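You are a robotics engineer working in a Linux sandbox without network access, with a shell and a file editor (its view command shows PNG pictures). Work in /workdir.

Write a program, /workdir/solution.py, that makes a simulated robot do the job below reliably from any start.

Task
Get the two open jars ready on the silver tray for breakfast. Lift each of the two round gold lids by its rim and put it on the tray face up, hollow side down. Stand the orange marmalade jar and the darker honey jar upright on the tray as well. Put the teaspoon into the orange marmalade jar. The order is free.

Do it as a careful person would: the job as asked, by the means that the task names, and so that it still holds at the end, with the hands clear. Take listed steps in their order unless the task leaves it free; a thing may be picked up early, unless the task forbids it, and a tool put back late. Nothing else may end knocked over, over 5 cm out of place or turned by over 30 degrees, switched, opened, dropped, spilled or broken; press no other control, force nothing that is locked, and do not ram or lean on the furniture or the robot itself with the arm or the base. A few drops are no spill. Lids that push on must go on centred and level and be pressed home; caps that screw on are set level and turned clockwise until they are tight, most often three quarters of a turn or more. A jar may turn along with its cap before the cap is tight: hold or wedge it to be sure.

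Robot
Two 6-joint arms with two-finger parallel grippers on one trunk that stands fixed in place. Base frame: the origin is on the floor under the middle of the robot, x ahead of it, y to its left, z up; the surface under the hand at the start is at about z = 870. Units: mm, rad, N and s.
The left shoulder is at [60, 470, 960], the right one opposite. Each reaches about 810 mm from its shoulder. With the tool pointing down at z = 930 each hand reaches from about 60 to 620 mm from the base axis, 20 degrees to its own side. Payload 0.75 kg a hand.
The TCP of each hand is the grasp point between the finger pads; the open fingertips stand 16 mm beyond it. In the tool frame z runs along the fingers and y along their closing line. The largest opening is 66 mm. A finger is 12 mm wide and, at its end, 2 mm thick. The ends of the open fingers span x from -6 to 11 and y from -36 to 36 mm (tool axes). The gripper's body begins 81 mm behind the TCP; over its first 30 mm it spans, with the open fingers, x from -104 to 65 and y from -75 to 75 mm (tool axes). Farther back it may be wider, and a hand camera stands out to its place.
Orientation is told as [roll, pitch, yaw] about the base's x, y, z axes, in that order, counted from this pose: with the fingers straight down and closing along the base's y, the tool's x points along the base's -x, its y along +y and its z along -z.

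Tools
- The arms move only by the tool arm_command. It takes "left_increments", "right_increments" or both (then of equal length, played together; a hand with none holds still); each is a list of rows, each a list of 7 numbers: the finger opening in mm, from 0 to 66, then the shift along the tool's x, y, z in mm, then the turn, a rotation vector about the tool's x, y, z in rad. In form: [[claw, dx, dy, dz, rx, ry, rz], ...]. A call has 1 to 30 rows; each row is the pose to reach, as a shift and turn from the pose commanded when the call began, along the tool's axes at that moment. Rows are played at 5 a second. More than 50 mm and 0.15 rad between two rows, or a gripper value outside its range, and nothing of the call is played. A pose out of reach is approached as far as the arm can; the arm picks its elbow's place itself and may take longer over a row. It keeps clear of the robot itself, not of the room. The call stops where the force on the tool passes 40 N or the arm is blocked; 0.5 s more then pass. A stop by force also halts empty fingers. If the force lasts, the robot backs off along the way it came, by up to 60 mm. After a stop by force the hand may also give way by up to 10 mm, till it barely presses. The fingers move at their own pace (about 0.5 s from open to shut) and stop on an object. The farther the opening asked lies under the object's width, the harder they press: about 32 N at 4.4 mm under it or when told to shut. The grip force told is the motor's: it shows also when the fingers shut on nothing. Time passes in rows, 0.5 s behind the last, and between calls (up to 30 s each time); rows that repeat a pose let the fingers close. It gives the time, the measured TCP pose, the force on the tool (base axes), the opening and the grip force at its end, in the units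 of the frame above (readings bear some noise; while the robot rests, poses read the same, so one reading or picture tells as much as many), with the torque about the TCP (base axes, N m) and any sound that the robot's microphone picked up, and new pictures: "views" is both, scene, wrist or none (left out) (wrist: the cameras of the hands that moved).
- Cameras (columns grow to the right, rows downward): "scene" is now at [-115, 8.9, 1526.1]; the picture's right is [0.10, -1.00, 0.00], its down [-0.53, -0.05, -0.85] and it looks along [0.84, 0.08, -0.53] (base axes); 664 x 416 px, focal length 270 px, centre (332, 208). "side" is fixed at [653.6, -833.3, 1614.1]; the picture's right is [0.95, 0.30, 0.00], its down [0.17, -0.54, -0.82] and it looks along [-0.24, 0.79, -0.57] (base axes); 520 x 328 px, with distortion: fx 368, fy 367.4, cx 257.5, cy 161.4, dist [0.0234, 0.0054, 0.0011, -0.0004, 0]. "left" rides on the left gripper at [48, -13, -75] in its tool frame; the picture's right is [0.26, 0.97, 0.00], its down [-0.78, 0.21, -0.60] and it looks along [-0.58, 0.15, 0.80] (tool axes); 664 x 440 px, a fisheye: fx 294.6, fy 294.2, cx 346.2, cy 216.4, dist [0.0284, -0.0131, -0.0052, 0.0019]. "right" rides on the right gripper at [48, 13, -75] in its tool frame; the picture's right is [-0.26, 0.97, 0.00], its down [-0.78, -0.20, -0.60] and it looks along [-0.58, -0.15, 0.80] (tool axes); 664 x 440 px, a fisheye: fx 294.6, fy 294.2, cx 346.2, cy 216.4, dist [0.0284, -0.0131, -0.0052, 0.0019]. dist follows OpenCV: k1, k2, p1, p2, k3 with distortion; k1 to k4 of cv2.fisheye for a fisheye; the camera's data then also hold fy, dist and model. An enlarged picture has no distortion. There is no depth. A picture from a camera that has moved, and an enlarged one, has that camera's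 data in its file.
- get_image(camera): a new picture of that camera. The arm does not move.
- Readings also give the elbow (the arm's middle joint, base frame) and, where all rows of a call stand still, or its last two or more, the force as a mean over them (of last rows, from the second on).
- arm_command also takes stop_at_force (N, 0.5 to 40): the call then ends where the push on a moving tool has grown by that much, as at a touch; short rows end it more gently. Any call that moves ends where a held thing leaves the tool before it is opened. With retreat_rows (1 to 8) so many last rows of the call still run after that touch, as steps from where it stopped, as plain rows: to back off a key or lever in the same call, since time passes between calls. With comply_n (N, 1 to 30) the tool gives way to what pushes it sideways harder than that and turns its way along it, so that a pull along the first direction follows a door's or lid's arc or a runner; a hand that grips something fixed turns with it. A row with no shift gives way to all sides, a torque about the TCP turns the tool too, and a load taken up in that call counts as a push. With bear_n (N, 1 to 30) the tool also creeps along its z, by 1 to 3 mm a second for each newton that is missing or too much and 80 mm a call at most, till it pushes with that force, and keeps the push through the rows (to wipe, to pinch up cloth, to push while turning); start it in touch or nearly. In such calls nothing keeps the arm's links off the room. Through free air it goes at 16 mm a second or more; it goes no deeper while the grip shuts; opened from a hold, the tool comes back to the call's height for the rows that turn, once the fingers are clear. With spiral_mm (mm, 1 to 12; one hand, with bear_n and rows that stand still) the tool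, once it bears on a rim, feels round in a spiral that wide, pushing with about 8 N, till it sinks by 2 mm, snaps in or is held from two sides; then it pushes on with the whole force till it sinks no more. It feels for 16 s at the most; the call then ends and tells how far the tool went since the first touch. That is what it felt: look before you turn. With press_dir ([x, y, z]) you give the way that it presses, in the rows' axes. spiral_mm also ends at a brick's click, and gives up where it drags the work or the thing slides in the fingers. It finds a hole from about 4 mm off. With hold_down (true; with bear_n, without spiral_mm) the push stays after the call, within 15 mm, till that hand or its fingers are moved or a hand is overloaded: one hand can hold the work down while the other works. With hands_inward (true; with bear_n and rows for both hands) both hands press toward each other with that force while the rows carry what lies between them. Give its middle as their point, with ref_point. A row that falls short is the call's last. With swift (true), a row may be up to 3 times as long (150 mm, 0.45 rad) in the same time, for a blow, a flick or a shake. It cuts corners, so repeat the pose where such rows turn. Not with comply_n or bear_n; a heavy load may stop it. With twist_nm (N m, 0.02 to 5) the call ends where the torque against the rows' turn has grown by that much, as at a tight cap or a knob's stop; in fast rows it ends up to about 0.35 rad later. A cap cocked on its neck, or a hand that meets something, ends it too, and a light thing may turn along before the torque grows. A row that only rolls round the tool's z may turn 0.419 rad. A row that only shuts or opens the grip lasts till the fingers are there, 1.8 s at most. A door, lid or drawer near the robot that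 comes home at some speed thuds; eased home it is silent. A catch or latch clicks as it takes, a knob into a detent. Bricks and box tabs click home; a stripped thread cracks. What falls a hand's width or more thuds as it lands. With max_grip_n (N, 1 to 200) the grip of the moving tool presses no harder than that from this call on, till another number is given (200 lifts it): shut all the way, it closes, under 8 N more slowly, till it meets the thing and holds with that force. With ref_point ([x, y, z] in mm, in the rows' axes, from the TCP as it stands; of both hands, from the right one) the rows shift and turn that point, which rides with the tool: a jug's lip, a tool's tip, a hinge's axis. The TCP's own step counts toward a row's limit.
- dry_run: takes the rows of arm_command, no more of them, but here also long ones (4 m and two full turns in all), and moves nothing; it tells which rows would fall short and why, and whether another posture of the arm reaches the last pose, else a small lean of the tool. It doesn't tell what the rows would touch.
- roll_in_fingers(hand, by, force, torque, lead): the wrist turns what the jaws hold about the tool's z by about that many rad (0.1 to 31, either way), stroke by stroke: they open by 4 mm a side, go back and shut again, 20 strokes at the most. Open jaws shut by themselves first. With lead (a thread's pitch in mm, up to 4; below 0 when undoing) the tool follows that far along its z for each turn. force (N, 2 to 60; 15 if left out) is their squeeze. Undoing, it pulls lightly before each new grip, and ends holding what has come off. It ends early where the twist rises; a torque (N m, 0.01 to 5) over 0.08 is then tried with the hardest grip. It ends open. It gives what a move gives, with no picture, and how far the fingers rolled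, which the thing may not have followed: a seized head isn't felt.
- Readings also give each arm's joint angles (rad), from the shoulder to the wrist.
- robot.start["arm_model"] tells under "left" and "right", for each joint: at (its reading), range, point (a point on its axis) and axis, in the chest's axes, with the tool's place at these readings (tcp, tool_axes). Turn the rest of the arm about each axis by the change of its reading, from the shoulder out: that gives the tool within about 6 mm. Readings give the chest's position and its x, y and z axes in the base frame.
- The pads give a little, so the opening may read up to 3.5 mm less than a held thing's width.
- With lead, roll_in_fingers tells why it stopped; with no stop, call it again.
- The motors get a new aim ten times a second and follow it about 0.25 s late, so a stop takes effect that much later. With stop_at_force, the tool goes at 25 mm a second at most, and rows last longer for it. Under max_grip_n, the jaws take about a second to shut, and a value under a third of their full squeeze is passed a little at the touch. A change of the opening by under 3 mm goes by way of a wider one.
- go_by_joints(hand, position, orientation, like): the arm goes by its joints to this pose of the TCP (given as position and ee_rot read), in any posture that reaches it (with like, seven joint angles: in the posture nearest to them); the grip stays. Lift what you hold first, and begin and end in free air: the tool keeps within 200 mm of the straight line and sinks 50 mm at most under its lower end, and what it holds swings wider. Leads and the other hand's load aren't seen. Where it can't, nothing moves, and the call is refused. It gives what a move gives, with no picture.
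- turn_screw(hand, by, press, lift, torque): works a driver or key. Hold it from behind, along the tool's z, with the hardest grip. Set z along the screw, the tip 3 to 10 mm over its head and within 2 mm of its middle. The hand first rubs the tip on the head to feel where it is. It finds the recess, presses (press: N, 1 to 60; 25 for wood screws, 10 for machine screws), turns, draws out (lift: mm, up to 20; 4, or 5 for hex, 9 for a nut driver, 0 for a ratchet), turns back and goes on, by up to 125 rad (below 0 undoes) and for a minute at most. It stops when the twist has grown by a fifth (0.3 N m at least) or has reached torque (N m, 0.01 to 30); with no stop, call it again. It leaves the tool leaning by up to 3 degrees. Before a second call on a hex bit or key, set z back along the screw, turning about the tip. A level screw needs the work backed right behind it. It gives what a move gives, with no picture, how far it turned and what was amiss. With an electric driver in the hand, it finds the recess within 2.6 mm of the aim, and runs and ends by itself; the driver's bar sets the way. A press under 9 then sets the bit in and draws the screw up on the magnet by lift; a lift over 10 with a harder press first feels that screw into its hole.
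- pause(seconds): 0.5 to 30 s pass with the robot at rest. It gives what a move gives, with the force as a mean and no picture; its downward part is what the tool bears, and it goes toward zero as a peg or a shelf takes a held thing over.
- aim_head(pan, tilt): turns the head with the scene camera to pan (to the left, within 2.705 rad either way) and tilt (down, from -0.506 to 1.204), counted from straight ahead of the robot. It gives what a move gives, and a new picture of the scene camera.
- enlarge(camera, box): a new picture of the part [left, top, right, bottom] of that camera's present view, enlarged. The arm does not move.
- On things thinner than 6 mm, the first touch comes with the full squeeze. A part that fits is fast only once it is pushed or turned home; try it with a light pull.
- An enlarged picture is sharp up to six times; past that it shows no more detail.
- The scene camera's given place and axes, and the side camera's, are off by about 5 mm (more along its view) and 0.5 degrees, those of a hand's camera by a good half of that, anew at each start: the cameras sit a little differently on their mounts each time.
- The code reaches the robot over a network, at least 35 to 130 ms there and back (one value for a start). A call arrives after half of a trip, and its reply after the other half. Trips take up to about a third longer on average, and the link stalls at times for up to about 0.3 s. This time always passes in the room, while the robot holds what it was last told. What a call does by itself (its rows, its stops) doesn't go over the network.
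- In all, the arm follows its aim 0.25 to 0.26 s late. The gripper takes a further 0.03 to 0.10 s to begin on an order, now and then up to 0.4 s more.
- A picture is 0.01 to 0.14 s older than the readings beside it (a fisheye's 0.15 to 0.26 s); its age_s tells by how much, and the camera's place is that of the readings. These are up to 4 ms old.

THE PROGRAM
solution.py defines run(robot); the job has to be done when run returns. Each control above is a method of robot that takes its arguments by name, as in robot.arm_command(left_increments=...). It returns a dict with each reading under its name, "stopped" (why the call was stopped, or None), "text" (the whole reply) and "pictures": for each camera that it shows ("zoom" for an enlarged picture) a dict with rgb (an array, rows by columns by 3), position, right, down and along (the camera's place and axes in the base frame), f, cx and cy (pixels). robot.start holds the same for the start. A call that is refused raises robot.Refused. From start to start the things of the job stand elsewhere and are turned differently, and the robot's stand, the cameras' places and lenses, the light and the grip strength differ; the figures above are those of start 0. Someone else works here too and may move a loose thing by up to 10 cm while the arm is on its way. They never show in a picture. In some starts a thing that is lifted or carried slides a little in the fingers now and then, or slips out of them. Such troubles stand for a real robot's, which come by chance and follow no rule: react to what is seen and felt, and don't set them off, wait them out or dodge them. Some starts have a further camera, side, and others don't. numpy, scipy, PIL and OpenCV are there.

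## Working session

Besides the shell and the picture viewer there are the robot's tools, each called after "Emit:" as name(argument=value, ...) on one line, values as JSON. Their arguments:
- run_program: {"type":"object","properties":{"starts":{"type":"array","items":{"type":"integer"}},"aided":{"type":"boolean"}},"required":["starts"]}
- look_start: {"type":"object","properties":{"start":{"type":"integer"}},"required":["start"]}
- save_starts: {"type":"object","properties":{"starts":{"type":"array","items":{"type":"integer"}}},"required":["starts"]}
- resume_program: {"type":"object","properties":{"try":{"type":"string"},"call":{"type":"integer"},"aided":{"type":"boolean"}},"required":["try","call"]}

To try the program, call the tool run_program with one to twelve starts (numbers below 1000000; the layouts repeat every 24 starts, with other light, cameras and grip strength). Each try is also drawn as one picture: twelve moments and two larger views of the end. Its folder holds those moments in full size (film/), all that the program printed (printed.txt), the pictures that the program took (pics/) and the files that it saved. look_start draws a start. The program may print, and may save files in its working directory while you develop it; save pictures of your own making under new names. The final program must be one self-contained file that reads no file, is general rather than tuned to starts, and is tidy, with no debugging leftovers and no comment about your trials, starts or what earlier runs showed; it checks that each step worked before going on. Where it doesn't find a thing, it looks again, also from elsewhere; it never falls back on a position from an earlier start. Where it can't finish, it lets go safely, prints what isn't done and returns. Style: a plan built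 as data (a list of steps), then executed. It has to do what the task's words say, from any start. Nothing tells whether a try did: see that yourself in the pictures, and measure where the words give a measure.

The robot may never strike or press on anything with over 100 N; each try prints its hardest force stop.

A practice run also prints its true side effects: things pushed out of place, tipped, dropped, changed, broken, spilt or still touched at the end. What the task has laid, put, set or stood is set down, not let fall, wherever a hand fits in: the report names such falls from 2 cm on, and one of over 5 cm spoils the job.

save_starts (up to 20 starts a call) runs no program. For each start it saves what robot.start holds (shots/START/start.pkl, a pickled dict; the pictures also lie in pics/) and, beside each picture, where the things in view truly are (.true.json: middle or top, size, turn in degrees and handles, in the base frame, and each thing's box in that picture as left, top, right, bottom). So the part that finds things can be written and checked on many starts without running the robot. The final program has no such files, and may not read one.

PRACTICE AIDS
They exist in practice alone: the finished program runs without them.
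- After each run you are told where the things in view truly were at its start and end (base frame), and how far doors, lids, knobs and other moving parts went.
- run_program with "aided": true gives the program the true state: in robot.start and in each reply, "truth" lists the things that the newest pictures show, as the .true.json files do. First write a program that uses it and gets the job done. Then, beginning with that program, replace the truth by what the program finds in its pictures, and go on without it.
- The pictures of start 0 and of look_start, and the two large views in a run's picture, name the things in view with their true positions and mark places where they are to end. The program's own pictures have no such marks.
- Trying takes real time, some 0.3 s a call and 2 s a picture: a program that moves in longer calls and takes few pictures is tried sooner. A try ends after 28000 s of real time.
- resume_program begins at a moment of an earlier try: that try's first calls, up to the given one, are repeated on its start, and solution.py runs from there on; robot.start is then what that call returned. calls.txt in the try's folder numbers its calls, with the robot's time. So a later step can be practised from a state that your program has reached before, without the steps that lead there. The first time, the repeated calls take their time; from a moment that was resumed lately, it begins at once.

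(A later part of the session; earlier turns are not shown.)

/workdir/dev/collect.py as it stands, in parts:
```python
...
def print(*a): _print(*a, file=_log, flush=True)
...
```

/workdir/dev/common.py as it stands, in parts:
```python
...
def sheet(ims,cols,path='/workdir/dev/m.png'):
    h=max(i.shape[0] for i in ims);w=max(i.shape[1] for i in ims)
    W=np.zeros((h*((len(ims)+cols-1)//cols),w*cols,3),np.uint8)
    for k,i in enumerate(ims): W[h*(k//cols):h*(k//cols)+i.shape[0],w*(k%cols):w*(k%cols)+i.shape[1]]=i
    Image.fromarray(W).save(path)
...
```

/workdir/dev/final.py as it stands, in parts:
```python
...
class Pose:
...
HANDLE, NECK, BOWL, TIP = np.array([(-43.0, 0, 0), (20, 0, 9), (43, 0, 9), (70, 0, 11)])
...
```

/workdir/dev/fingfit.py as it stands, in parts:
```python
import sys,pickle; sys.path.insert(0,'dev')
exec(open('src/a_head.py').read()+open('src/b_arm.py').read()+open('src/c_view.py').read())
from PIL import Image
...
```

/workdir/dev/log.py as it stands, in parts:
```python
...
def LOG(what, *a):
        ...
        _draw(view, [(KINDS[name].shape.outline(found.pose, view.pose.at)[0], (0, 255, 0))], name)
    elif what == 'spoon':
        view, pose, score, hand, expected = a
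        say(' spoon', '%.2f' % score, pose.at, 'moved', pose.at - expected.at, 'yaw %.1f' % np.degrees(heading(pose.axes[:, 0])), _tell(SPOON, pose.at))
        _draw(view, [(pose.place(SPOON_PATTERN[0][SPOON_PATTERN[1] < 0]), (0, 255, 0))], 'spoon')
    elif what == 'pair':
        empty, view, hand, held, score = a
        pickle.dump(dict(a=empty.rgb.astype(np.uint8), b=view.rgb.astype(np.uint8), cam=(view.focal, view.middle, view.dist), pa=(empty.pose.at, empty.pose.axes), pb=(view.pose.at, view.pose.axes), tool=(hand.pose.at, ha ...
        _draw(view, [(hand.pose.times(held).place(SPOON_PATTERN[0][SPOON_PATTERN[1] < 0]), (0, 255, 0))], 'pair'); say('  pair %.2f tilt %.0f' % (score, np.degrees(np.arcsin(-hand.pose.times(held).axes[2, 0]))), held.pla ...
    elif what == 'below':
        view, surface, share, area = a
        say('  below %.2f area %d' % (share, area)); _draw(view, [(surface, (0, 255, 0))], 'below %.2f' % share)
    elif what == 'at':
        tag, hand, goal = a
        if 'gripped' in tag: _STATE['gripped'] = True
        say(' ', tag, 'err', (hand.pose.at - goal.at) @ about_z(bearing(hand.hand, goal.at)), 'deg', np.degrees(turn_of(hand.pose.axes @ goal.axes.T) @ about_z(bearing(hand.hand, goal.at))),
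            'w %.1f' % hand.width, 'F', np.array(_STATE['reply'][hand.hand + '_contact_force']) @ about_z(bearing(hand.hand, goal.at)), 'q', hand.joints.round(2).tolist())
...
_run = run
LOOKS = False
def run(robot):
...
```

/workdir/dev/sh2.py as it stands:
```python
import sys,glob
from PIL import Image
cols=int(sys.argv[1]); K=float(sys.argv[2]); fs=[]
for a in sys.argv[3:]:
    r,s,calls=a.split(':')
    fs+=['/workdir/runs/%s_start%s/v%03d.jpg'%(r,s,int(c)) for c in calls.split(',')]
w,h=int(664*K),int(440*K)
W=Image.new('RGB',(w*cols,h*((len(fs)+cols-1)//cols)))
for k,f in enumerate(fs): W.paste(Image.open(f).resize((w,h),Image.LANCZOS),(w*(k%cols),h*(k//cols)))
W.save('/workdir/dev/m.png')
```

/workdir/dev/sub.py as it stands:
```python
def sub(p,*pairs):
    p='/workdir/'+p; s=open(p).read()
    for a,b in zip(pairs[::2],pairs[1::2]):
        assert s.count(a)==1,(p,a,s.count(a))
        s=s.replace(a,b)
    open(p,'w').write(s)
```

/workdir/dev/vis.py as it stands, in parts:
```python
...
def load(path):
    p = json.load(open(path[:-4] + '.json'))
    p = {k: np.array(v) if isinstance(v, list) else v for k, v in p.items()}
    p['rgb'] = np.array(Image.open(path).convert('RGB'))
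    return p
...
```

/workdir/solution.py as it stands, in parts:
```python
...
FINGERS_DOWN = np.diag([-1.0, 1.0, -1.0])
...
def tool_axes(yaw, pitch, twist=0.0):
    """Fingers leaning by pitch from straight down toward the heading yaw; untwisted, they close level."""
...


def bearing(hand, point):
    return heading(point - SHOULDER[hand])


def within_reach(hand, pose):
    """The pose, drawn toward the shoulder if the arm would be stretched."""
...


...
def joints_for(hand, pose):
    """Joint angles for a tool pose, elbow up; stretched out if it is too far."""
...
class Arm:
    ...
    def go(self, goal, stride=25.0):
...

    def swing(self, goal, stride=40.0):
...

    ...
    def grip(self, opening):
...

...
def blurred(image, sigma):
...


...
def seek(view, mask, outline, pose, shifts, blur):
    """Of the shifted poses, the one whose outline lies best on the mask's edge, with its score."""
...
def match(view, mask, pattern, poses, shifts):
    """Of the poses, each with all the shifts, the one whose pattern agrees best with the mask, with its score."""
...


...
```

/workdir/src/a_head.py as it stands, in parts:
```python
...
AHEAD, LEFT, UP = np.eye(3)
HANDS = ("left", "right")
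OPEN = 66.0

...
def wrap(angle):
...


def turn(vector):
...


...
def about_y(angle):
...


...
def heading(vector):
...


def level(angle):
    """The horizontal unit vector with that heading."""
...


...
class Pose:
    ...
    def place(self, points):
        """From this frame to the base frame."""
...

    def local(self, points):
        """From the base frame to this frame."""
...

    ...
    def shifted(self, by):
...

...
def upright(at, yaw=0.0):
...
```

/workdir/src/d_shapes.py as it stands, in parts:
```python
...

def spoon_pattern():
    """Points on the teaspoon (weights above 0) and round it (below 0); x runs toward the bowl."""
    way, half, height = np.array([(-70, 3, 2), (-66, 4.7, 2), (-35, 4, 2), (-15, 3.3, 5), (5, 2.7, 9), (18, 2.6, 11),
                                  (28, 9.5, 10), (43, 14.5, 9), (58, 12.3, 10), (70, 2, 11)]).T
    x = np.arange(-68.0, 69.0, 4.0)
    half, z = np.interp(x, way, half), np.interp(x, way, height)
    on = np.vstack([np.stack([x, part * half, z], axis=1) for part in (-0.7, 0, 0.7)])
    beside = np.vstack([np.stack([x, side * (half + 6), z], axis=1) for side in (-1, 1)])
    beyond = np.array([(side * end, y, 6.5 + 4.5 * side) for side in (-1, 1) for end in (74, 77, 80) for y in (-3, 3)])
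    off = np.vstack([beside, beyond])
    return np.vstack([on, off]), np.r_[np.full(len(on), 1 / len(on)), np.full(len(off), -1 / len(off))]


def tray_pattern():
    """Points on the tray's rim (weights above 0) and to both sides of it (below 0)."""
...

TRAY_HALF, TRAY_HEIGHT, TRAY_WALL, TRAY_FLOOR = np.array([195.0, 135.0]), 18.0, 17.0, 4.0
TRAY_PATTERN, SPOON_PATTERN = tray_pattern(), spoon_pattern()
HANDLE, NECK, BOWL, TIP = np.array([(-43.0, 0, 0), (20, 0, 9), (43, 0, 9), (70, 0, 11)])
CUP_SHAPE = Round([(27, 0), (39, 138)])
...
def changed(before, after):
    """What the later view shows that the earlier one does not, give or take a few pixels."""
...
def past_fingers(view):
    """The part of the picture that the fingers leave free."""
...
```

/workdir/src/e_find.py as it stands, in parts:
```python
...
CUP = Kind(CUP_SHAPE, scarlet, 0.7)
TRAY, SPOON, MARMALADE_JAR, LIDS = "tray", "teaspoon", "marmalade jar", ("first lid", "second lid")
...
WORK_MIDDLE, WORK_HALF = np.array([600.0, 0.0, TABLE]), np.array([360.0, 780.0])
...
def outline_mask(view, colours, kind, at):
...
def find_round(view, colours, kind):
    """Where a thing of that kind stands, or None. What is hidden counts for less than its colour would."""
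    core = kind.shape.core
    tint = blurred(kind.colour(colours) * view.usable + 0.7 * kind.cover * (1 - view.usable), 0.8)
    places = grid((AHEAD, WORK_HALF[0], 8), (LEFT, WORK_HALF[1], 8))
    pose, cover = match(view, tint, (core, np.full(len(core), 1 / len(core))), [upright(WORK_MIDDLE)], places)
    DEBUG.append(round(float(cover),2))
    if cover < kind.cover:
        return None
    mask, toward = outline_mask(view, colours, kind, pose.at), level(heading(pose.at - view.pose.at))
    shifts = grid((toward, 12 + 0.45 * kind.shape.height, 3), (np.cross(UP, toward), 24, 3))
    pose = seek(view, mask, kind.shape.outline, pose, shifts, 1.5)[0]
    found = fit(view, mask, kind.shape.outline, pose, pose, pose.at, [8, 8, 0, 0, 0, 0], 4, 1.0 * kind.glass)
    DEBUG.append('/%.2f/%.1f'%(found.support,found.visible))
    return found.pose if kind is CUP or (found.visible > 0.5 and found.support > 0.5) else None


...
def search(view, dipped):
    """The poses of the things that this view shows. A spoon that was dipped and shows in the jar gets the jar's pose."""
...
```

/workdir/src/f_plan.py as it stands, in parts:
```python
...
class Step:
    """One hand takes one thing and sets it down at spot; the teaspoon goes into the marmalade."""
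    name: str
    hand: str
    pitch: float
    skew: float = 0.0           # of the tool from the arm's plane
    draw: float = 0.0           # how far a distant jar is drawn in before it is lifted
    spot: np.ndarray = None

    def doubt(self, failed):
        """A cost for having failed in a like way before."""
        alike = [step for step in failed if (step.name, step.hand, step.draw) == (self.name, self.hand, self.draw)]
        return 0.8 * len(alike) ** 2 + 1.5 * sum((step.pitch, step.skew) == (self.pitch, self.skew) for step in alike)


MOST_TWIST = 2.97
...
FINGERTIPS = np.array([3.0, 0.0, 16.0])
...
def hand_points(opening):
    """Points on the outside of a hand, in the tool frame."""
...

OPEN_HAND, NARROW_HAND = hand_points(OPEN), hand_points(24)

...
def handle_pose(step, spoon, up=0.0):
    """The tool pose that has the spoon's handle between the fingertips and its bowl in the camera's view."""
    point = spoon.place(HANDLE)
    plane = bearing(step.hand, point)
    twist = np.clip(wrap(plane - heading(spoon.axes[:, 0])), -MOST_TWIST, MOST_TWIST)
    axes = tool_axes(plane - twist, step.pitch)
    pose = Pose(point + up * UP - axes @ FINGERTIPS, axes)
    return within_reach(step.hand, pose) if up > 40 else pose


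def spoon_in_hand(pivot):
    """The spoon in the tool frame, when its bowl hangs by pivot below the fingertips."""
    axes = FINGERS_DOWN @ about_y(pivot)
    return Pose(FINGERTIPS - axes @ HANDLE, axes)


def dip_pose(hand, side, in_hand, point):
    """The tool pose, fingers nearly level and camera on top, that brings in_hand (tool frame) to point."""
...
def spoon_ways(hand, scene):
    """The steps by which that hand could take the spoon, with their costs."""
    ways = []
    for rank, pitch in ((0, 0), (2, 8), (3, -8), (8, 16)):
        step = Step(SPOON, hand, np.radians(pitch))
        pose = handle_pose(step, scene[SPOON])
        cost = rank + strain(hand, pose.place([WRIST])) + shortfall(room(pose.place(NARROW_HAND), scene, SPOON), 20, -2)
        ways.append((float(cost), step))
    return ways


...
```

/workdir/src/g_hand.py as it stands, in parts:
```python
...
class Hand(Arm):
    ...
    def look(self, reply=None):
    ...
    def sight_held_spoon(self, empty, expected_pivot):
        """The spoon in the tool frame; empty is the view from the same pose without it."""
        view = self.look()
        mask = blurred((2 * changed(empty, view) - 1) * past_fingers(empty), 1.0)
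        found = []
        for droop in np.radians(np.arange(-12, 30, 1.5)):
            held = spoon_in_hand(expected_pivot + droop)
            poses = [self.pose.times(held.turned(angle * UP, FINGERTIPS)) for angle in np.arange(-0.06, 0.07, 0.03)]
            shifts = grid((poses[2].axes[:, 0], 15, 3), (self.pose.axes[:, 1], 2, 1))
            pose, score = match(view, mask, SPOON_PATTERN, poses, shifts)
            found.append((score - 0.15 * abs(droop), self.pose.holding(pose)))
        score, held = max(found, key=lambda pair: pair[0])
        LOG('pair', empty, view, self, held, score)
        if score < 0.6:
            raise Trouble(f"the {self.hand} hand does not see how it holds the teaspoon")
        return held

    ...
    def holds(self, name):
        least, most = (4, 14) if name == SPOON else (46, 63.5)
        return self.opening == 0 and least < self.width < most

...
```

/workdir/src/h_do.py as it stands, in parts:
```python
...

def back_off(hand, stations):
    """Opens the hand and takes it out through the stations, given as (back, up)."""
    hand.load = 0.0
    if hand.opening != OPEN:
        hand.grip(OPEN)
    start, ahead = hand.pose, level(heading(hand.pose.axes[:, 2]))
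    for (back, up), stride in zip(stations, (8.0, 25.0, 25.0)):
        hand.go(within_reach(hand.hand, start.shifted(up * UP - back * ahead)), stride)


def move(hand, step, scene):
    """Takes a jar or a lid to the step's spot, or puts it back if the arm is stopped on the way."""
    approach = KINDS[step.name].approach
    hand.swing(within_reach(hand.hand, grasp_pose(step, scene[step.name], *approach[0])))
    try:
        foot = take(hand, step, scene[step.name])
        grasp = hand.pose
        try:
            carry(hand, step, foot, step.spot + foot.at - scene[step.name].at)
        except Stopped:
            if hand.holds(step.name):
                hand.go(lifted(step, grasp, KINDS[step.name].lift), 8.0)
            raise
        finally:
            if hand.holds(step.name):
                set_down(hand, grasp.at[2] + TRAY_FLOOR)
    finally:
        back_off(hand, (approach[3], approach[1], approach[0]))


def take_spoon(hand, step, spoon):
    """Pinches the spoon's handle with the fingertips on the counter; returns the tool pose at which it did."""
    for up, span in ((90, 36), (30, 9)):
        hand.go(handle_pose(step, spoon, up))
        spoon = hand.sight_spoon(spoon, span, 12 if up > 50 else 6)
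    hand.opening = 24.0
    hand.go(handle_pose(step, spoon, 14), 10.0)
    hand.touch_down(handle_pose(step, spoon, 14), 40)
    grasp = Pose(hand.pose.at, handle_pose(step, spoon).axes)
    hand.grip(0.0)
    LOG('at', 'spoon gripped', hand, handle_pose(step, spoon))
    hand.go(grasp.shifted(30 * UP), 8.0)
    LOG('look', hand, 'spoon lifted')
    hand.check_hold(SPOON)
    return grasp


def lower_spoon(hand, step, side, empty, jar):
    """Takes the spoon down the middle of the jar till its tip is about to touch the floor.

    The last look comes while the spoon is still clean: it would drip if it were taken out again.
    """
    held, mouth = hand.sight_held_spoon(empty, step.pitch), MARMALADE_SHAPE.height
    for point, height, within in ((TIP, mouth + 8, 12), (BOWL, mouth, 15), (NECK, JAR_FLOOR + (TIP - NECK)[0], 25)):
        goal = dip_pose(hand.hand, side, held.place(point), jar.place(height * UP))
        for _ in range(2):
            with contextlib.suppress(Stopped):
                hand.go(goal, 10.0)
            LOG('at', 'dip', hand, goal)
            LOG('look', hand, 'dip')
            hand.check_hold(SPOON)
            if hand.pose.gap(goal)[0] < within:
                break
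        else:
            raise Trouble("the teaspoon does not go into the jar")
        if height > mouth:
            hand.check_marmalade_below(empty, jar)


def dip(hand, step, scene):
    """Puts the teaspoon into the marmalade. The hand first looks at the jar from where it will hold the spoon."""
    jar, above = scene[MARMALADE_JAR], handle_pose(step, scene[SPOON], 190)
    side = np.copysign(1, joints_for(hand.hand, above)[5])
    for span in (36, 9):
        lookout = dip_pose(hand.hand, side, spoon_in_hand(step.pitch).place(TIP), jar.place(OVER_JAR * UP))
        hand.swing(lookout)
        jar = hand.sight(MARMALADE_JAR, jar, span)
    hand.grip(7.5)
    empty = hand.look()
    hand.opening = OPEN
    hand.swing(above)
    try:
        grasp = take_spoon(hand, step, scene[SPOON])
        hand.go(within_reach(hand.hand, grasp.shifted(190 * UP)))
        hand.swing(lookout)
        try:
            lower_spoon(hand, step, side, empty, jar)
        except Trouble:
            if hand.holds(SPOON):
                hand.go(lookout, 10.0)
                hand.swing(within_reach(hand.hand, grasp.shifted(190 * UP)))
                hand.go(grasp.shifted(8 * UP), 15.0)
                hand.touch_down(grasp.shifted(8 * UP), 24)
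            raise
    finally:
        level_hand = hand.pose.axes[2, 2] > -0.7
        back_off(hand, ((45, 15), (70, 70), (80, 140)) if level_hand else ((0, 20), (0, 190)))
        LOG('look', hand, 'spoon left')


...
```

View /workdir/dev/m.png

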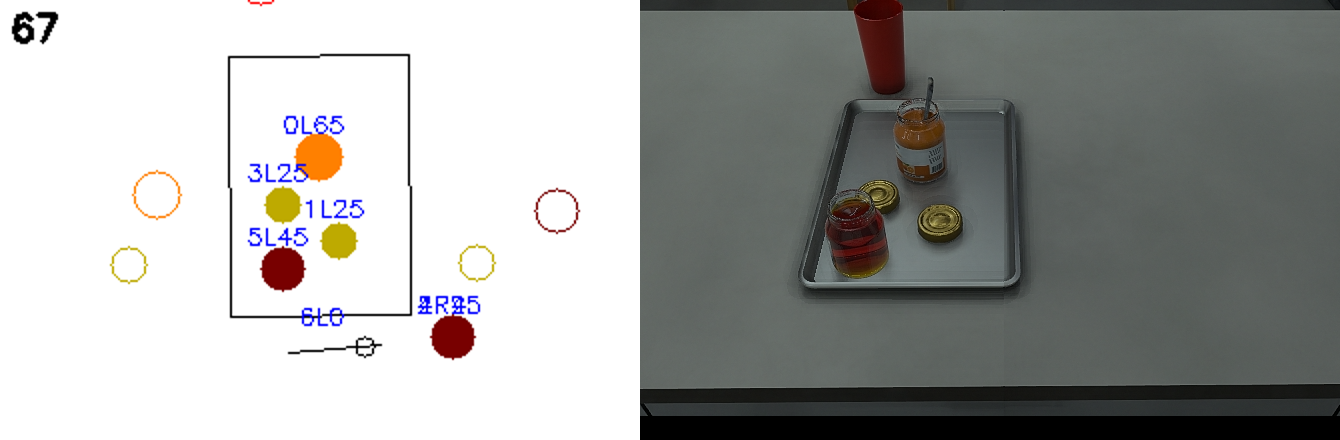

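```bash
cd /workdir && cp -r src dev/src_039 && python - <<'EOF'
exec(open('dev/sub.py').read())
sub('src/d_shapes.py',
'''def spoon_pattern():
    """Points on the teaspoon (weights above 0) and round it (below 0); x runs toward the bowl."""
    way, half, height = np.array([(-70, 3, 2), (-66, 4.7, 2), (-35, 4, 2), (-15, 3.3, 5), (5, 2.7, 9), (18, 2.6, 11),
                                  (28, 9.5, 10), (43, 14.5, 9), (58, 12.3, 10), (70, 2, 11)]).T
    x = np.arange(-68.0, 69.0, 4.0)
    half, z = np.interp(x, way, half), np.interp(x, way, height)
    on = np.vstack([np.stack([x, part * half, z], axis=1) for part in (-0.7, 0, 0.7)])
    beside = np.vstack([np.stack([x, side * (half + 6), z], axis=1) for side in (-1, 1)])
    beyond = np.array([(side * end, y, 6.5 + 4.5 * side) for side in (-1, 1) for end in (74, 77, 80) for y in (-3, 3)])
    off = np.vstack([beside, beyond])
''','''def spoon_pattern(across):
    """Points on the teaspoon (weights above 0) and round it (below 0).

    Its x runs toward the bowl; across is LEFT for the view from above and UP for that from the side.
    """
    way = (-70, -66, -35, -15, 5, 18, 28, 43, 58, 70)
    height = (2, 2, 2, 5, 9, 11, 10, 9, 10, 11)
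    halves = np.array([(3, 4.7, 4, 3.3, 2.7, 2.6, 9.5, 14.5, 12.3, 2), (1, 1, 1, 1, 1, 1, 3, 4, 3, 1)])
    x = np.arange(-68.0, 69.0, 4.0)
    spine = np.outer(x, AHEAD) + np.outer(np.interp(x, way, height), UP)
    half = np.interp(x, way, across[1:] @ halves)[:, None]
    on = np.vstack([spine + part * half * across for part in (-0.7, 0, 0.7)])
    beside = np.vstack([spine + side * (half + 6) * across for side in (-1, 1)])
    beyond = [(side * end, 0, 6.5 + 4.5 * side) + by * across for side in (-1, 1) for end in (74, 77, 80) for by in (-3, 3)]
    off = np.vstack([beside, beyond])
''',
'TRAY_PATTERN, SPOON_PATTERN = tray_pattern(), spoon_pattern()','TRAY_PATTERN, SPOON_PATTERN, SPOON_ON_EDGE = tray_pattern(), spoon_pattern(LEFT), spoon_pattern(UP)',
'np.array([(-43.0, 0, 0), (20, 0, 9)','np.array([(-51.0, 0, 0), (20, 0, 9)')
sub('src/e_find.py',
'''    pose, cover = match(view, tint, (core, np.full(len(core), 1 / len(core))), [upright(WORK_MIDDLE)], places)''',
'''    rough, cover = match(view, tint, (core, np.full(len(core), 1 / len(core))), [upright(WORK_MIDDLE)], places)''',
'''    mask, toward = outline_mask(view, colours, kind, pose.at), level(heading(pose.at - view.pose.at))''',
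'''    mask, toward = outline_mask(view, colours, kind, rough.at), level(heading(rough.at - view.pose.at))''',
'''    pose = seek(view, mask, kind.shape.outline, pose, shifts, 1.5)[0]''','''    pose = seek(view, mask, kind.shape.outline, rough, shifts, 1.5)[0]''',
'''    return found.pose if kind is CUP or (found.visible > 0.5 and found.support > 0.5) else None
''','''    if kind is CUP or (found.visible > 0.5 and found.support > 0.5):
        return found.pose
    colour_is_enough = kind.glass and cover > 0.5 and found.visible > 0.5 and view.model != "fisheye"
    return rough if colour_is_enough else None
''')
sub('src/f_plan.py',
'''    spot: np.ndarray = None

''','''    spot: np.ndarray = None
    side: float = 0.0           # the way that the wrist twists for the teaspoon

''',
'''    twist = np.clip(wrap(plane - heading(spoon.axes[:, 0])), -MOST_TWIST, MOST_TWIST)
    axes = tool_axes(plane - twist, step.pitch)
''','''    twist = step.side + wrap(plane - heading(spoon.axes[:, 0]) - step.side)
    axes = tool_axes(plane - np.clip(twist, -MOST_TWIST, MOST_TWIST), step.pitch)
''',
'''def spoon_in_hand(pivot):
    """The spoon in the tool frame, when its bowl hangs by pivot below the fingertips."""
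    axes = FINGERS_DOWN @ about_y(pivot)
''','''def spoon_in_hand(pivot, roll=0.0):
    """The spoon in the tool frame, when its bowl hangs by pivot below the fingertips."""
    axes = FINGERS_DOWN @ about_y(pivot) @ turn(roll * AHEAD)
''',
'''    ways = []
    for rank, pitch in ((0, 0), (2, 8), (3, -8), (8, 16)):
        step = Step(SPOON, hand, np.radians(pitch))
        pose = handle_pose(step, scene[SPOON])
''','''    spoon, ways = scene[SPOON], []
    side = np.copysign(1, wrap(bearing(hand, spoon.place(HANDLE)) - heading(spoon.axes[:, 0])))
    for rank, pitch in ((0, 0), (2, 8), (3, -8), (8, 16)):
        step = Step(SPOON, hand, np.radians(pitch), side=side)
        pose = handle_pose(step, spoon)
''',
'OPEN_HAND, NARROW_HAND = hand_points(OPEN), hand_points(24)','OPEN_HAND, NARROW_HAND = hand_points(OPEN), hand_points(NARROW)')
sub('src/a_head.py','OPEN = 66.0','OPEN, NARROW = 66.0, 24.0')
sub('src/g_hand.py',
'''        """The spoon in the tool frame; empty is the view from the same pose without it."""
        view = self.look()
        mask = blurred((2 * changed(empty, view) - 1) * past_fingers(empty), 1.0)
        found = []
        for droop in np.radians(np.arange(-12, 30, 1.5)):
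            held = spoon_in_hand(expected_pivot + droop)
''','''        """The spoon in the tool frame; empty is the view from the same pose without it.

        A narrow grip tells that the handle has turned on its edge between the fingers.
        """
        view = self.look()
        mask = blurred((2 * changed(empty, view) - 1) * past_fingers(empty), 1.0)
        pattern, rolls = (SPOON_PATTERN, (0,)) if self.width > 4 else (SPOON_ON_EDGE, (-np.pi / 2, np.pi / 2))
        found = []
        for roll, droop in itertools.product(rolls, np.radians(np.arange(-12, 30, 1.5))):
            held = spoon_in_hand(expected_pivot + droop, roll)
''',
'pose, score = match(view, mask, SPOON_PATTERN, poses, shifts)\n            found','pose, score = match(view, mask, pattern, poses, shifts)\n            found',
'(4, 14) if name == SPOON','(0.7, 14) if name == SPOON')
sub('src/h_do.py',
'''def back_off(hand, stations):
    """Opens the hand and takes it out through the stations, given as (back, up)."""
    hand.load = 0.0
    if hand.opening != OPEN:
        hand.grip(OPEN)
    start, ahead = hand.pose, level(heading(hand.pose.axes[:, 2]))
    for (back, up), stride in zip(stations, (8.0, 25.0, 25.0)):
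        hand.go(within_reach(hand.hand, start.shifted(up * UP - back * ahead)), stride)
''','''def back_off(hand, opening, stations):
    """Opens the hand that far and takes it out through the stations, given as (back, up); it ends wide open."""
    hand.load = 0.0
    if hand.opening < opening:
        hand.grip(opening)
    start, ahead = hand.pose, level(heading(hand.pose.axes[:, 2]))
    for (back, up), stride in zip(stations, (8.0, 25.0, 25.0)):
        hand.go(within_reach(hand.hand, start.shifted(up * UP - back * ahead)), stride)
        hand.opening = OPEN
''',
'back_off(hand, (approach[3], approach[1], approach[0]))','back_off(hand, OPEN, (approach[3], approach[1], approach[0]))',
'hand.opening = 24.0','hand.opening = NARROW',
'def lower_spoon(hand, step, side, empty, jar):','def lower_spoon(hand, step, empty, jar):',
'''till its tip is about to touch the floor.
''','''till its tip nears the floor or the fingers near the rim.
''',
'''        goal = dip_pose(hand.hand, side, held.place(point), jar.place(height * UP))
''','''        goal = dip_pose(hand.hand, step.side, held.place(point), jar.place(height * UP))
        goal = goal.shifted(max(mouth + 17 - jar.local(goal.place(FINGERTIPS))[2], 0) * UP)
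''',
'''    jar, above = scene[MARMALADE_JAR], handle_pose(step, scene[SPOON], 190)
    side = np.copysign(1, joints_for(hand.hand, above)[5])
''','''    jar = scene[MARMALADE_JAR]
''',
'dip_pose(hand.hand, side, spoon_in_hand','dip_pose(hand.hand, step.side, spoon_in_hand',
'hand.swing(above)','hand.swing(handle_pose(step, scene[SPOON], 190))',
'lower_spoon(hand, step, side, empty, jar)','lower_spoon(hand, step, empty, jar)',
'''        level_hand = hand.pose.axes[2, 2] > -0.7
        back_off(hand, ((45, 15), (70, 70), (80, 140)) if level_hand else ((0, 20), (0, 190)))
''','''        back_off(hand, NARROW, ((0, 55), (0, 160)))
''')
EOF
grep -n "SPOON_PATTERN\[0\]\[SPOON_PATTERN\[1\] < 0\]" dev/log.py | cut -c1-60; sed -i "s/_draw(view, \[(hand.pose.times(held).place(SPOON_PATTERN\[0\]\[SPOON_PATTERN\[1\] < 0\])/_draw(view, [(hand.pose.times(held).place((SPOON_PATTERN if hand.width > 4 else SPOON_ON_EDGE)[0][SPOON_PATTERN[1] < 0])/" dev/log.py; sh dev/build.sh; sed -i 's/^LOOKS = False/LOOKS = True/' solution.py; sed -n 140,152p runs/039_start69/calls.txt | cut -c1-120
```

```text
34:        _draw(view, [(pose.place(SPOON_PATTERN[0][SPOON_P
38:        _draw(view, [(hand.pose.times(held).place(SPOON_P
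140 260.1 s get_image
141 261.9 s arm_command
142 264.9 s arm_command
143 265.0 s get_image
144 271.7 s arm_command
145 273.9 s arm_command
146 274.7 s go_by_joints
147 275.8 s aim_head
148 275.9 s enlarge
149 276.0 s enlarge
150 285.4 s arm_command
151 287.8 s arm_command
152 287.9 s get_image
```

Emit:
resume_program(try="039_start69", call=146, aided=true)

```text
start 69: the program ran to its end; ended at 404 s after 78 calls; force stops 0; side effects: none; picture: runs/040_start69/film.png
truly, at the start (base frame, mm): lid middle [505.0, 310.0, 877.0], turned -180.0 degrees; baking tray middle [595.0, 50.0, 879.0], turned -90.0 degrees; lid middle [505.0, -210.0, 877.0], turned -180.0 degrees; honey jar middle [746.0, -308.0, 918.0], turned -29.0 degrees; orange marmalade jar middle [596.0, 424.0, 921.0], turned -50.0 degrees; teaspoon middle [405.0, 68.0, 877.0], turned 115.0 degrees
truly, at the end (base frame, mm): lid middle [542.0, 159.0, 881.0], turned 174.0 degrees; baking tray middle [595.0, 51.0, 879.0], turned -90.0 degrees; lid middle [540.0, -62.0, 881.0], turned -169.0 degrees; honey jar middle [626.0, -51.0, 922.0], turned -6.0 degrees; orange marmalade jar middle [613.0, 114.0, 925.0], turned -79.0 degrees; teaspoon middle [615.0, 110.0, 943.0], turned 112.0 degrees; hob power key middle [399.0, -875.0, 874.0], slid to -0.0 (shut 0.0, open 2.0)
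truly, parts that move: hob power key slides from 0 (shut) to 2 (open) mm: -0 at the start, -0 to -0 on the way, -0 at the end; hob minus key slides from 0 (shut) to 2 (open) mm: -0 at the start, -0 to -0 on the way, -0 at the end; island upper wide drawer slides from 0 (shut) to 430 (open) mm: 0 at the start, 0 to 0 on the way, 0 at the end
Lids and jars are on the tray, the teaspoon is in the marmalade.
```

```bash
cd /workdir && cut -c1-200 runs/040_start69/log.txt; ls runs/040_start69/ | head -40
```

```text
  3   276 scene mar [624. 100.][ 4. -5.] tea [322.  -4.][-4. -6.] sec [543. 154.][ 1. -5.] tra [590.  44.][-5. -7.] hon [630. -57.][ 4. -6.] fir [542. -68.][ 2. -6.] cup [884.  93.] 0.98 /0.83/1.0 0.6
  3   276 STEP teaspoon left -8 0.0 0.0 None
  6   289  sight marmalade jar sup 0.94 vis 0.83 cov 0.74 at [619.7 110.  875. ] moved [-4.7 10.1  5. ] tilt [ 1.5 -0.5] mount 1.00 true [620.0, 105.0] foot [874.0, 977.0] tilt 0 yaw -77.0
  8   290  sight marmalade jar sup 0.93 vis 0.89 cov 0.78 at [619.4 110.2 875. ] moved [-0.3  0.2  0. ] tilt [ 1.5 -0.5] mount 1.00 true [620.0, 105.0] foot [874.0, 977.0] tilt 0 yaw -77.0
 13   299  spoon 0.79 [326.5   6.5 868. ] moved [ 4. 11. -2.] yaw 101.7 true [327.0, 1.0] foot [866.0, 889.0] tilt 18 yaw 104.0
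 15   301  spoon 0.78 [326.5   7.5 868. ] moved [0. 1. 0.] yaw 103.4 true [327.0, 1.0] foot [866.0, 889.0] tilt 18 yaw 104.0
 21   310   touch [  1.3  -3.1  -4.8 -10.1 -10.2 -10. ]
 23   313 MOVED teaspoon [327.0, 1.0, 877.0] -> [326.0, 1.0, 877.0] yaw 104.0 -> 107.0 tilt 13
 23   313   spoon gripped err [3.3 0.5 7.6] deg [ 0.2 -0.9  0.2] w 0.1 F [-1.1  0.9  1.1] q [-1.06, 0.78, 0.93, 0.05, 1.28, -2.89]
 25   315   look spoon lifted true [326.0, 1.0] foot [867.0, 888.0] tilt 13 yaw 107.0
 29   322   look spoon left true [326.0, 1.0] foot [867.0, 888.0] tilt 13 yaw 107.0
 29   322 TROUBLE the teaspoon is not in the left hand
 35   333 scene mar [624. 100.][ 4. -5.] tea [323.  -2.][-3. -4.] sec [543. 154.][ 1. -5.] tra [590.  44.][-5. -7.] hon [630. -57.][ 4. -6.] fir [542. -68.][ 2. -6.] cup [884.  93.] 0.98 /0.84/1.0 0.6
 35   333 STEP teaspoon left -8 0.0 0.0 None
 38   345  sight marmalade jar sup 0.93 vis 0.83 cov 0.74 at [619.7 110.7 874.7] moved [-4.7 10.8  4.7] tilt [ 1.5 -0.8] mount 1.00 true [620.0, 105.0] foot [874.0, 977.0] tilt 0 yaw -77.0
 40   346  sight marmalade jar sup 0.93 vis 0.87 cov 0.78 at [619.6 110.  875. ] moved [-0.1 -0.7  0.3] tilt [ 1.5 -0.6] mount 1.00 true [620.0, 105.0] foot [874.0, 977.0] tilt 0 yaw -77.0
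 45   355  spoon 0.81 [323.    5.5 868. ] moved [ 0.  8. -2.] yaw 108.4 true [326.0, 1.0] foot [867.0, 888.0] tilt 13 yaw 107.0
 47   357  spoon 0.77 [324.    7.5 866. ] moved [ 1.  2. -2.] yaw 109.3 true [326.0, 1.0] foot [867.0, 888.0] tilt 13 yaw 107.0
 52   364   touch [-0.6 -2.8 -7.3 -8.1 -8.1]
 54   367 MOVED teaspoon [326.0, 1.0, 877.0] -> [326.0, 1.0, 880.0] yaw 107.0 -> 101.0 tilt 89
 54   367   spoon gripped err [0.4 0.3 8.7] deg [ 0.  -0.8  0. ] w 1.7 F [-1.1 -0.4 -1.3] q [-1.06, 0.77, 0.96, 0.03, 1.26, -2.98]
 56   369   look spoon lifted true [325.0, 2.0] foot [884.0, 927.0] tilt 88 yaw 101.0
 59   377   pair 1.20 tilt 68 [ 3. -2. 16.] true [639.0, 72.0] foot [1015.0, 1152.0] tilt 107 yaw 106.0
 60   379   dip err [ 0.3 -0.7 -1.8] deg [-0.2  0.3  0.1] w 1.7 F [26.7  0.6  0.6] q [-0.6, 0.51, 1.21, -0.0, 0.1, -2.97]
 61   379   look dip true [624.0, 85.0] foot [993.0, 1129.0] tilt 107 yaw 106.0
 62   379   below 0.48 area 2135
 63   381   dip err [-1.8 -0.8  8.8] deg [ 0.1 -1.  -0. ] w 1.7 F [22.4 -0.5  1.3] q [-0.6, 0.48, 1.34, -0.0, -0.03, -2.97]
 64   381   look dip true [619.0, 94.0] foot [970.0, 1106.0] tilt 107 yaw 105.0
 65   384 MOVED orange marmalade jar [620.0, 105.0, 926.0] -> [613.0, 114.0, 925.0] yaw -77.0 -> -79.0 tilt 0
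 65   384   dip err [0.7 0.2 2.2] deg [-0.  -0.3  0.1] w 1.7 F [ 2.3 -1.6  5.4] q [-0.59, 0.56, 1.47, -0.0, -0.22, -2.97]
 66   384   look dip true [615.0, 103.0] foot [897.0, 1032.0] tilt 107 yaw 109.0
 70   392   look spoon left true [615.0, 110.0] foot [873.0, 1012.0] tilt 102 yaw 112.0
 76   403 scene mar [618. 110.][ 5. -4.] tea [618. 110.][ 3. -0.] sec [543. 154.][ 1. -5.] tra [590.  44.][-5. -7.] hon [630. -57.][ 4. -6.] fir [542. -68.][ 2. -6.] cup [884.  93.] 0.98 /0.85/1.0 0.6
calls.txt
film
film.png
h003.pkl
h003.png
h035.pkl
h035.png
h076.pkl
h076.png
joints.txt
log.txt
p059.pkl
pics
printed.txt
s006.pkl
s008.pkl
s038.pkl
s040.pkl
solution.py
v006.jpg
v008.jpg
v013.jpg
v015.jpg
v025.jpg
v029.jpg
v038.jpg
v040.jpg
v045.jpg
v047.jpg
v056.jpg
v059.jpg
v061.jpg
v062.jpg
v064.jpg
v066.jpg
v070.jpg
```

```bash
cd /workdir && python dev/sh2.py 3 0.75 040:69:15,25,47,56,59,62
```

```text
(no output)
```

View /workdir/dev/m.png

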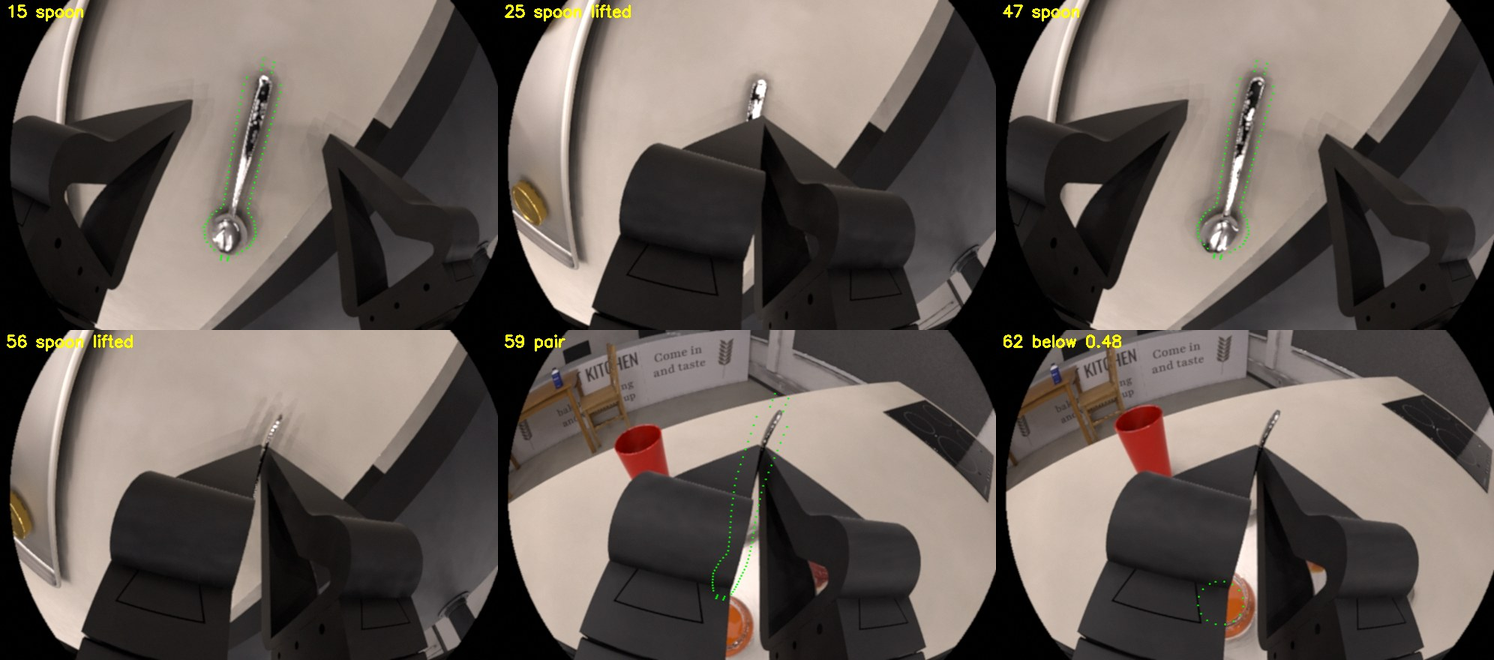

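```bash
cd /workdir && python - <<'EOF'
exec(open('dev/common.py').read())
P=pickle.load(open('runs/040_start69/p059.pkl','rb'))
tool=Pose(*P['tool']); t=P['truth']['teaspoon']; print(t)
print('centre in tool',tool.local(np.array(t['centre'])+[0,5,0]))
for roll in (-np.pi/2,np.pi/2): print(roll,spoon_in_hand(np.radians(-8),roll).place([[0,0,7],TIP]))
for f in sorted(glob.glob('runs/039_*/p*.pkl'))[:6]:
    P=pickle.load(open(f,'rb')); print(f,Pose(*P['tool']).local(np.array(P['truth']['teaspoon']['centre'])))
P=pickle.load(open('runs/040_start69/p059.pkl','rb'))
im=P['b'][80:400,230:450]; im=cv2.resize(np.clip(im*1.3,0,255).astype(np.uint8),None,fx=3,fy=3,interpolation=cv2.INTER_CUBIC)
a=P['a'][80:400,230:450]; a=cv2.resize(np.clip(a*1.3,0,255).astype(np.uint8),None,fx=3,fy=3,interpolation=cv2.INTER_CUBIC)
sheet([a,im],2)
EOF
```

```text
{'name': 'teaspoon', 'centre': [639.0, 72.0, 1084.0], 'size': [140.0, 29.0, 14.0], 'yaw': 106.0, 'tilt': 107, 'foot_top_z': [1015.0, 1152.0], 'handles': [[642.0, 63.0, 1100.0]]}
centre in tool [-39.5  -0.1   1.9]
-1.5707963267948966 [[ -47.5    7.     8.9]
 [-116.8   11.    -0.8]]
1.5707963267948966 [[ -47.5   -7.     8.9]
 [-116.8  -11.    -0.8]]
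runs/039_start60/p153.pkl [-37.8  -7.8  11.1]
runs/039_start61/p184.pkl [-36.1   4.2   6.6]
runs/039_start62/p185.pkl [-33.9   1.6  12.5]
runs/039_start63/p183.pkl [-34.5   0.2  11.5]
runs/039_start64/p192.pkl [-29.7 -12.6   7.3]
runs/039_start65/p153.pkl [-39.5  -7.4  13.1]
```

View /workdir/dev/m.png

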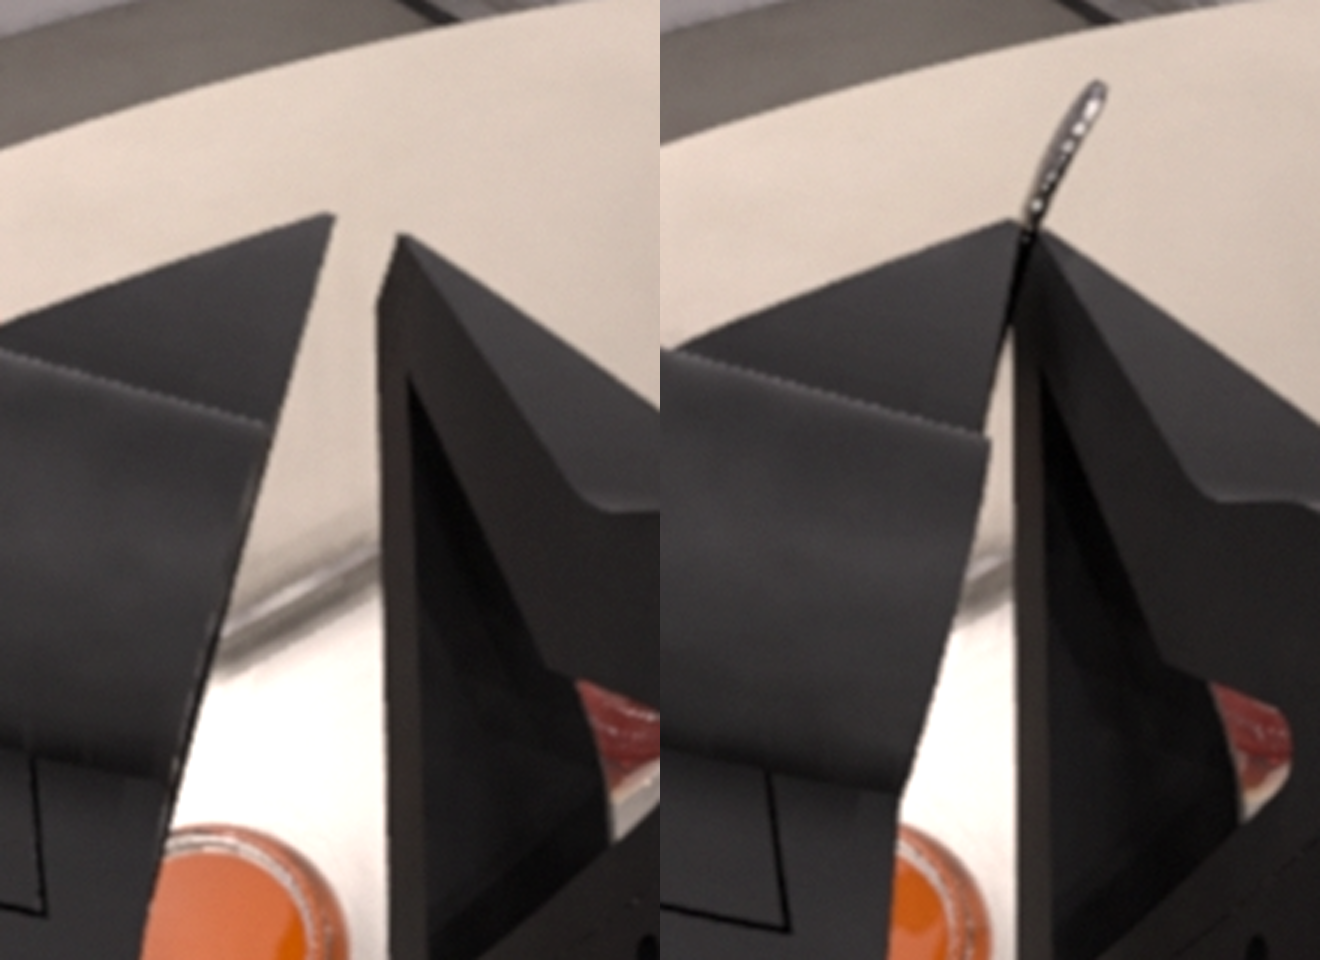

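```bash
cd /workdir && awk '$1>=16 && $1<=24 || $1>=48 && $1<=55' runs/040_start69/joints.txt | cut -c1-160; for r in runs/03[389]_*; do grep -A2 "spoon 0\.[0-9]* " $r/log.txt | grep -B1 -A1 touch | tr '\n' ' ' | sed -E 's/ +/ /g; s/moved \[[^]]*\]//g' | cut -c1-0 ; done 2>/dev/null; python - <<'EOF'
import glob,re
for r in sorted(glob.glob('/workdir/runs/03[389]_*')):
    L=open(r+'/log.txt').read().split('\n'); J={int(l.split()[0]):l for l in open(r+'/joints.txt')}
    for k,l in enumerate(L):
        if 'spoon gripped' in l:
            c=int(l.split()[0]); z=lambda c:float(re.search(r'z (\S+)',J[c])[1])
            sp=[x for x in L[:k] if ' spoon 0' in x][-1]; st=[x for x in L[:k] if 'STEP' in x][-1].split()
            print(r[14:],st[4][0],st[5].rjust(2),'roll',re.search(r'tilt (\d+)',sp)[1].rjust(2),'relax %+.1f grip %+.1f'%(z(c-1)-z(c-2),z(c)-z(c-1)),re.search(r'w \S+',l)[0],re.search(r'q \[\S+ (\S+),',l)[1])
EOF
```

```text
16 l n 4 q -1060   772   920    48  1310 -2892 | lag    -5     4     6    -4     0     5 | z 898.7 F [1.5 0.2 5. ]
17 l n 4 q -1056   775   929    51  1296 -2894 | lag    -2     4     7    -1    -3    -2 | z 894.3 F [3.9 0.1 5.7]
18 l n 3 q -1057   778   931    49  1294 -2894 | lag     3     4     8    -3    -1     0 | z 892.6 F [4.6 0.6 5.2]
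19 l n 4 q -1057   782   941    49  1278 -2893 | lag     0     5     2    -2     1     1 | z 887.3 F [-1.  -0.9  8.1]
20 l n 4 q -1057   785   936    50  1280 -2896 | lag     0     4   -11    -1    14    -2 | z 887.2 F [-2.5 -0.6  9.5]
21 l n 5 q -1057   784   937    48  1274 -2893 | lag     0     1   -18    -2    19     3 | z 887.4 F [-4.2  1.6 13.8]
22 l n 2 q -1057   784   926    49  1283 -2896 | lag     0    29    -4     1     9    -3 | z 891.0 F [-10.3   0.7  -2.4]
23 l n 4 q -1058   783   927    47  1280 -2895 | lag    -1    28    -3    -1     7    -2 | z 891.0 F [-1.1  0.9  1.1]
24 l n 7 q -1055   783   818    56  1402 -2897 | lag    -1    30     8     2    -1    -2 | z 923.1 F [-5.7 -0.5 -5.1]
48 l n 5 q -1056   770   938    35  1296 -2976 | lag    -1     3    13     1    -3     6 | z 894.8 F [ 6.  -1.7  5.8]
49 l n 3 q -1057   774   938    35  1291 -2978 | lag     3     5    16     1     4     4 | z 892.6 F [-19.7   0.9   0.6]
50 l n 3 q -1058   777   947    32  1279 -2977 | lag     0     5     5    -2     2     1 | z 888.1 F [5.  0.6 4.9]
51 l n 3 q -1057   776   952    33  1267 -2978 | lag     1     1     2     0     2    -1 | z 887.3 F [3.6 0.7 9. ]
52 l n 4 q -1057   772   959    32  1260 -2979 | lag     0    -6     2    -1     5    -1 | z 887.3 F [-6.4  0.5  8.7]
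53 l n 2 q -1057   771   960    33  1265 -2979 | lag     0    29     7     0     6     0 | z 887.4 F [17.4 -0.2  1. ]
54 l n 4 q -1057   767   960    33  1262 -2980 | lag     0    24     7     0     3    -1 | z 890.1 F [-1.1 -0.4 -1.3]
55 l n 7 q -1056   756   897    35  1351 -2980 | lag     1    45    33     0   -18    -1 | z 914.6 F [ 3.1  0.8 -8.1]
033_start12 r  0 roll  0 relax +0.2 grip +0.0 w 7.5 0.09
033_start16 l  0 roll  0 relax +0.0 grip +0.2 w 7.9 0.16
033_start17 r  0 roll  0 relax +0.2 grip +0.3 w 7.2 0.57
033_start18 l  0 roll 13 relax +0.1 grip +0.1 w 7.1 0.31
033_start19 l  0 roll  0 relax +0.1 grip +0.1 w 7.7 0.4
033_start2 r  8 roll  0 relax -0.1 grip +0.0 w 7.4 0.72
033_start20 l  0 roll  0 relax +0.2 grip +0.2 w 7.3 -0.01
033_start21 l -8 roll  0 relax +0.1 grip +0.1 w 7.1 0.71
033_start21 l -8 roll 13 relax +1.9 grip +0.5 w 7.2 0.71
033_start22 l  0 roll  0 relax +0.2 grip +0.3 w 7.7 0.53
033_start23 l  0 roll 13 relax +0.4 grip +0.2 w 7.2 0.59
038_start48 l  0 roll  0 relax +0.2 grip +0.0 w 7.4 0.11
038_start49 l  0 roll  0 relax +0.2 grip +0.2 w 7.4 0.53
038_start50 r  8 roll  0 relax -0.1 grip +0.2 w 7.3 0.73
038_start51 r  0 roll  0 relax +0.1 grip +0.1 w 7.3 -0.07
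038_start52 l  0 roll  0 relax +0.4 grip +0.2 w 7.4 0.52
038_start53 r  0 roll  0 relax +0.1 grip +0.1 w 7.5 0.48
038_start54 l  0 roll  0 relax +0.4 grip +0.1 w 7.2 0.73
038_start55 l  0 roll  0 relax +0.1 grip +0.1 w 7.5 0.42
038_start56 l  0 roll  0 relax +0.6 grip -0.2 w 7.3 0.29
038_start57 l  0 roll  0 relax +0.1 grip +0.2 w 7.7 0.2
038_start58 l  0 roll  1 relax -0.1 grip +0.0 w 7.4 0.31
038_start59 l  0 roll  0 relax +0.3 grip +0.6 w 7.3 0.6
039_start60 r  0 roll  0 relax +0.2 grip +0.1 w 7.0 0.1
039_start61 l  0 roll  0 relax +0.1 grip +0.2 w 7.1 0.26
039_start62 l  0 roll  0 relax +0.2 grip +0.1 w 7.5 0.32
039_start63 l  0 roll  0 relax +0.1 grip +0.1 w 7.7 0.01
039_start64 l  0 roll  0 relax +0.1 grip +0.1 w 7.4 0.16
039_start65 r  0 roll  0 relax +0.1 grip +0.3 w 7.3 0.57
039_start66 l  0 roll  0 relax +0.1 grip +0.1 w 7.2 0.1
039_start67 l  0 roll  0 relax +0.2 grip +0.1 w 7.5 0.4
039_start68 l  0 roll  0 relax +0.1 grip +0.0 w 7.9 -0.01
039_start69 l -8 roll 18 relax +2.4 grip +2.2 w 1.6 0.75
039_start69 l -8 roll 13 relax +0.1 grip +1.0 w 1.7 0.74
039_start69 l -8 roll 13 relax +0.2 grip +0.1 w 1.2 0.75
039_start69 l -8 roll 18 relax +0.1 grip +0.8 w 1.4 0.77
039_start69 l -8 roll  0 relax +0.0 grip +0.0 w 7.7 0.81
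039_start70 l  0 roll  0 relax +0.3 grip +0.2 w 7.1 0.54
039_start71 l  0 roll  0 relax +0.3 grip +0.2 w 7.4 0.46
```

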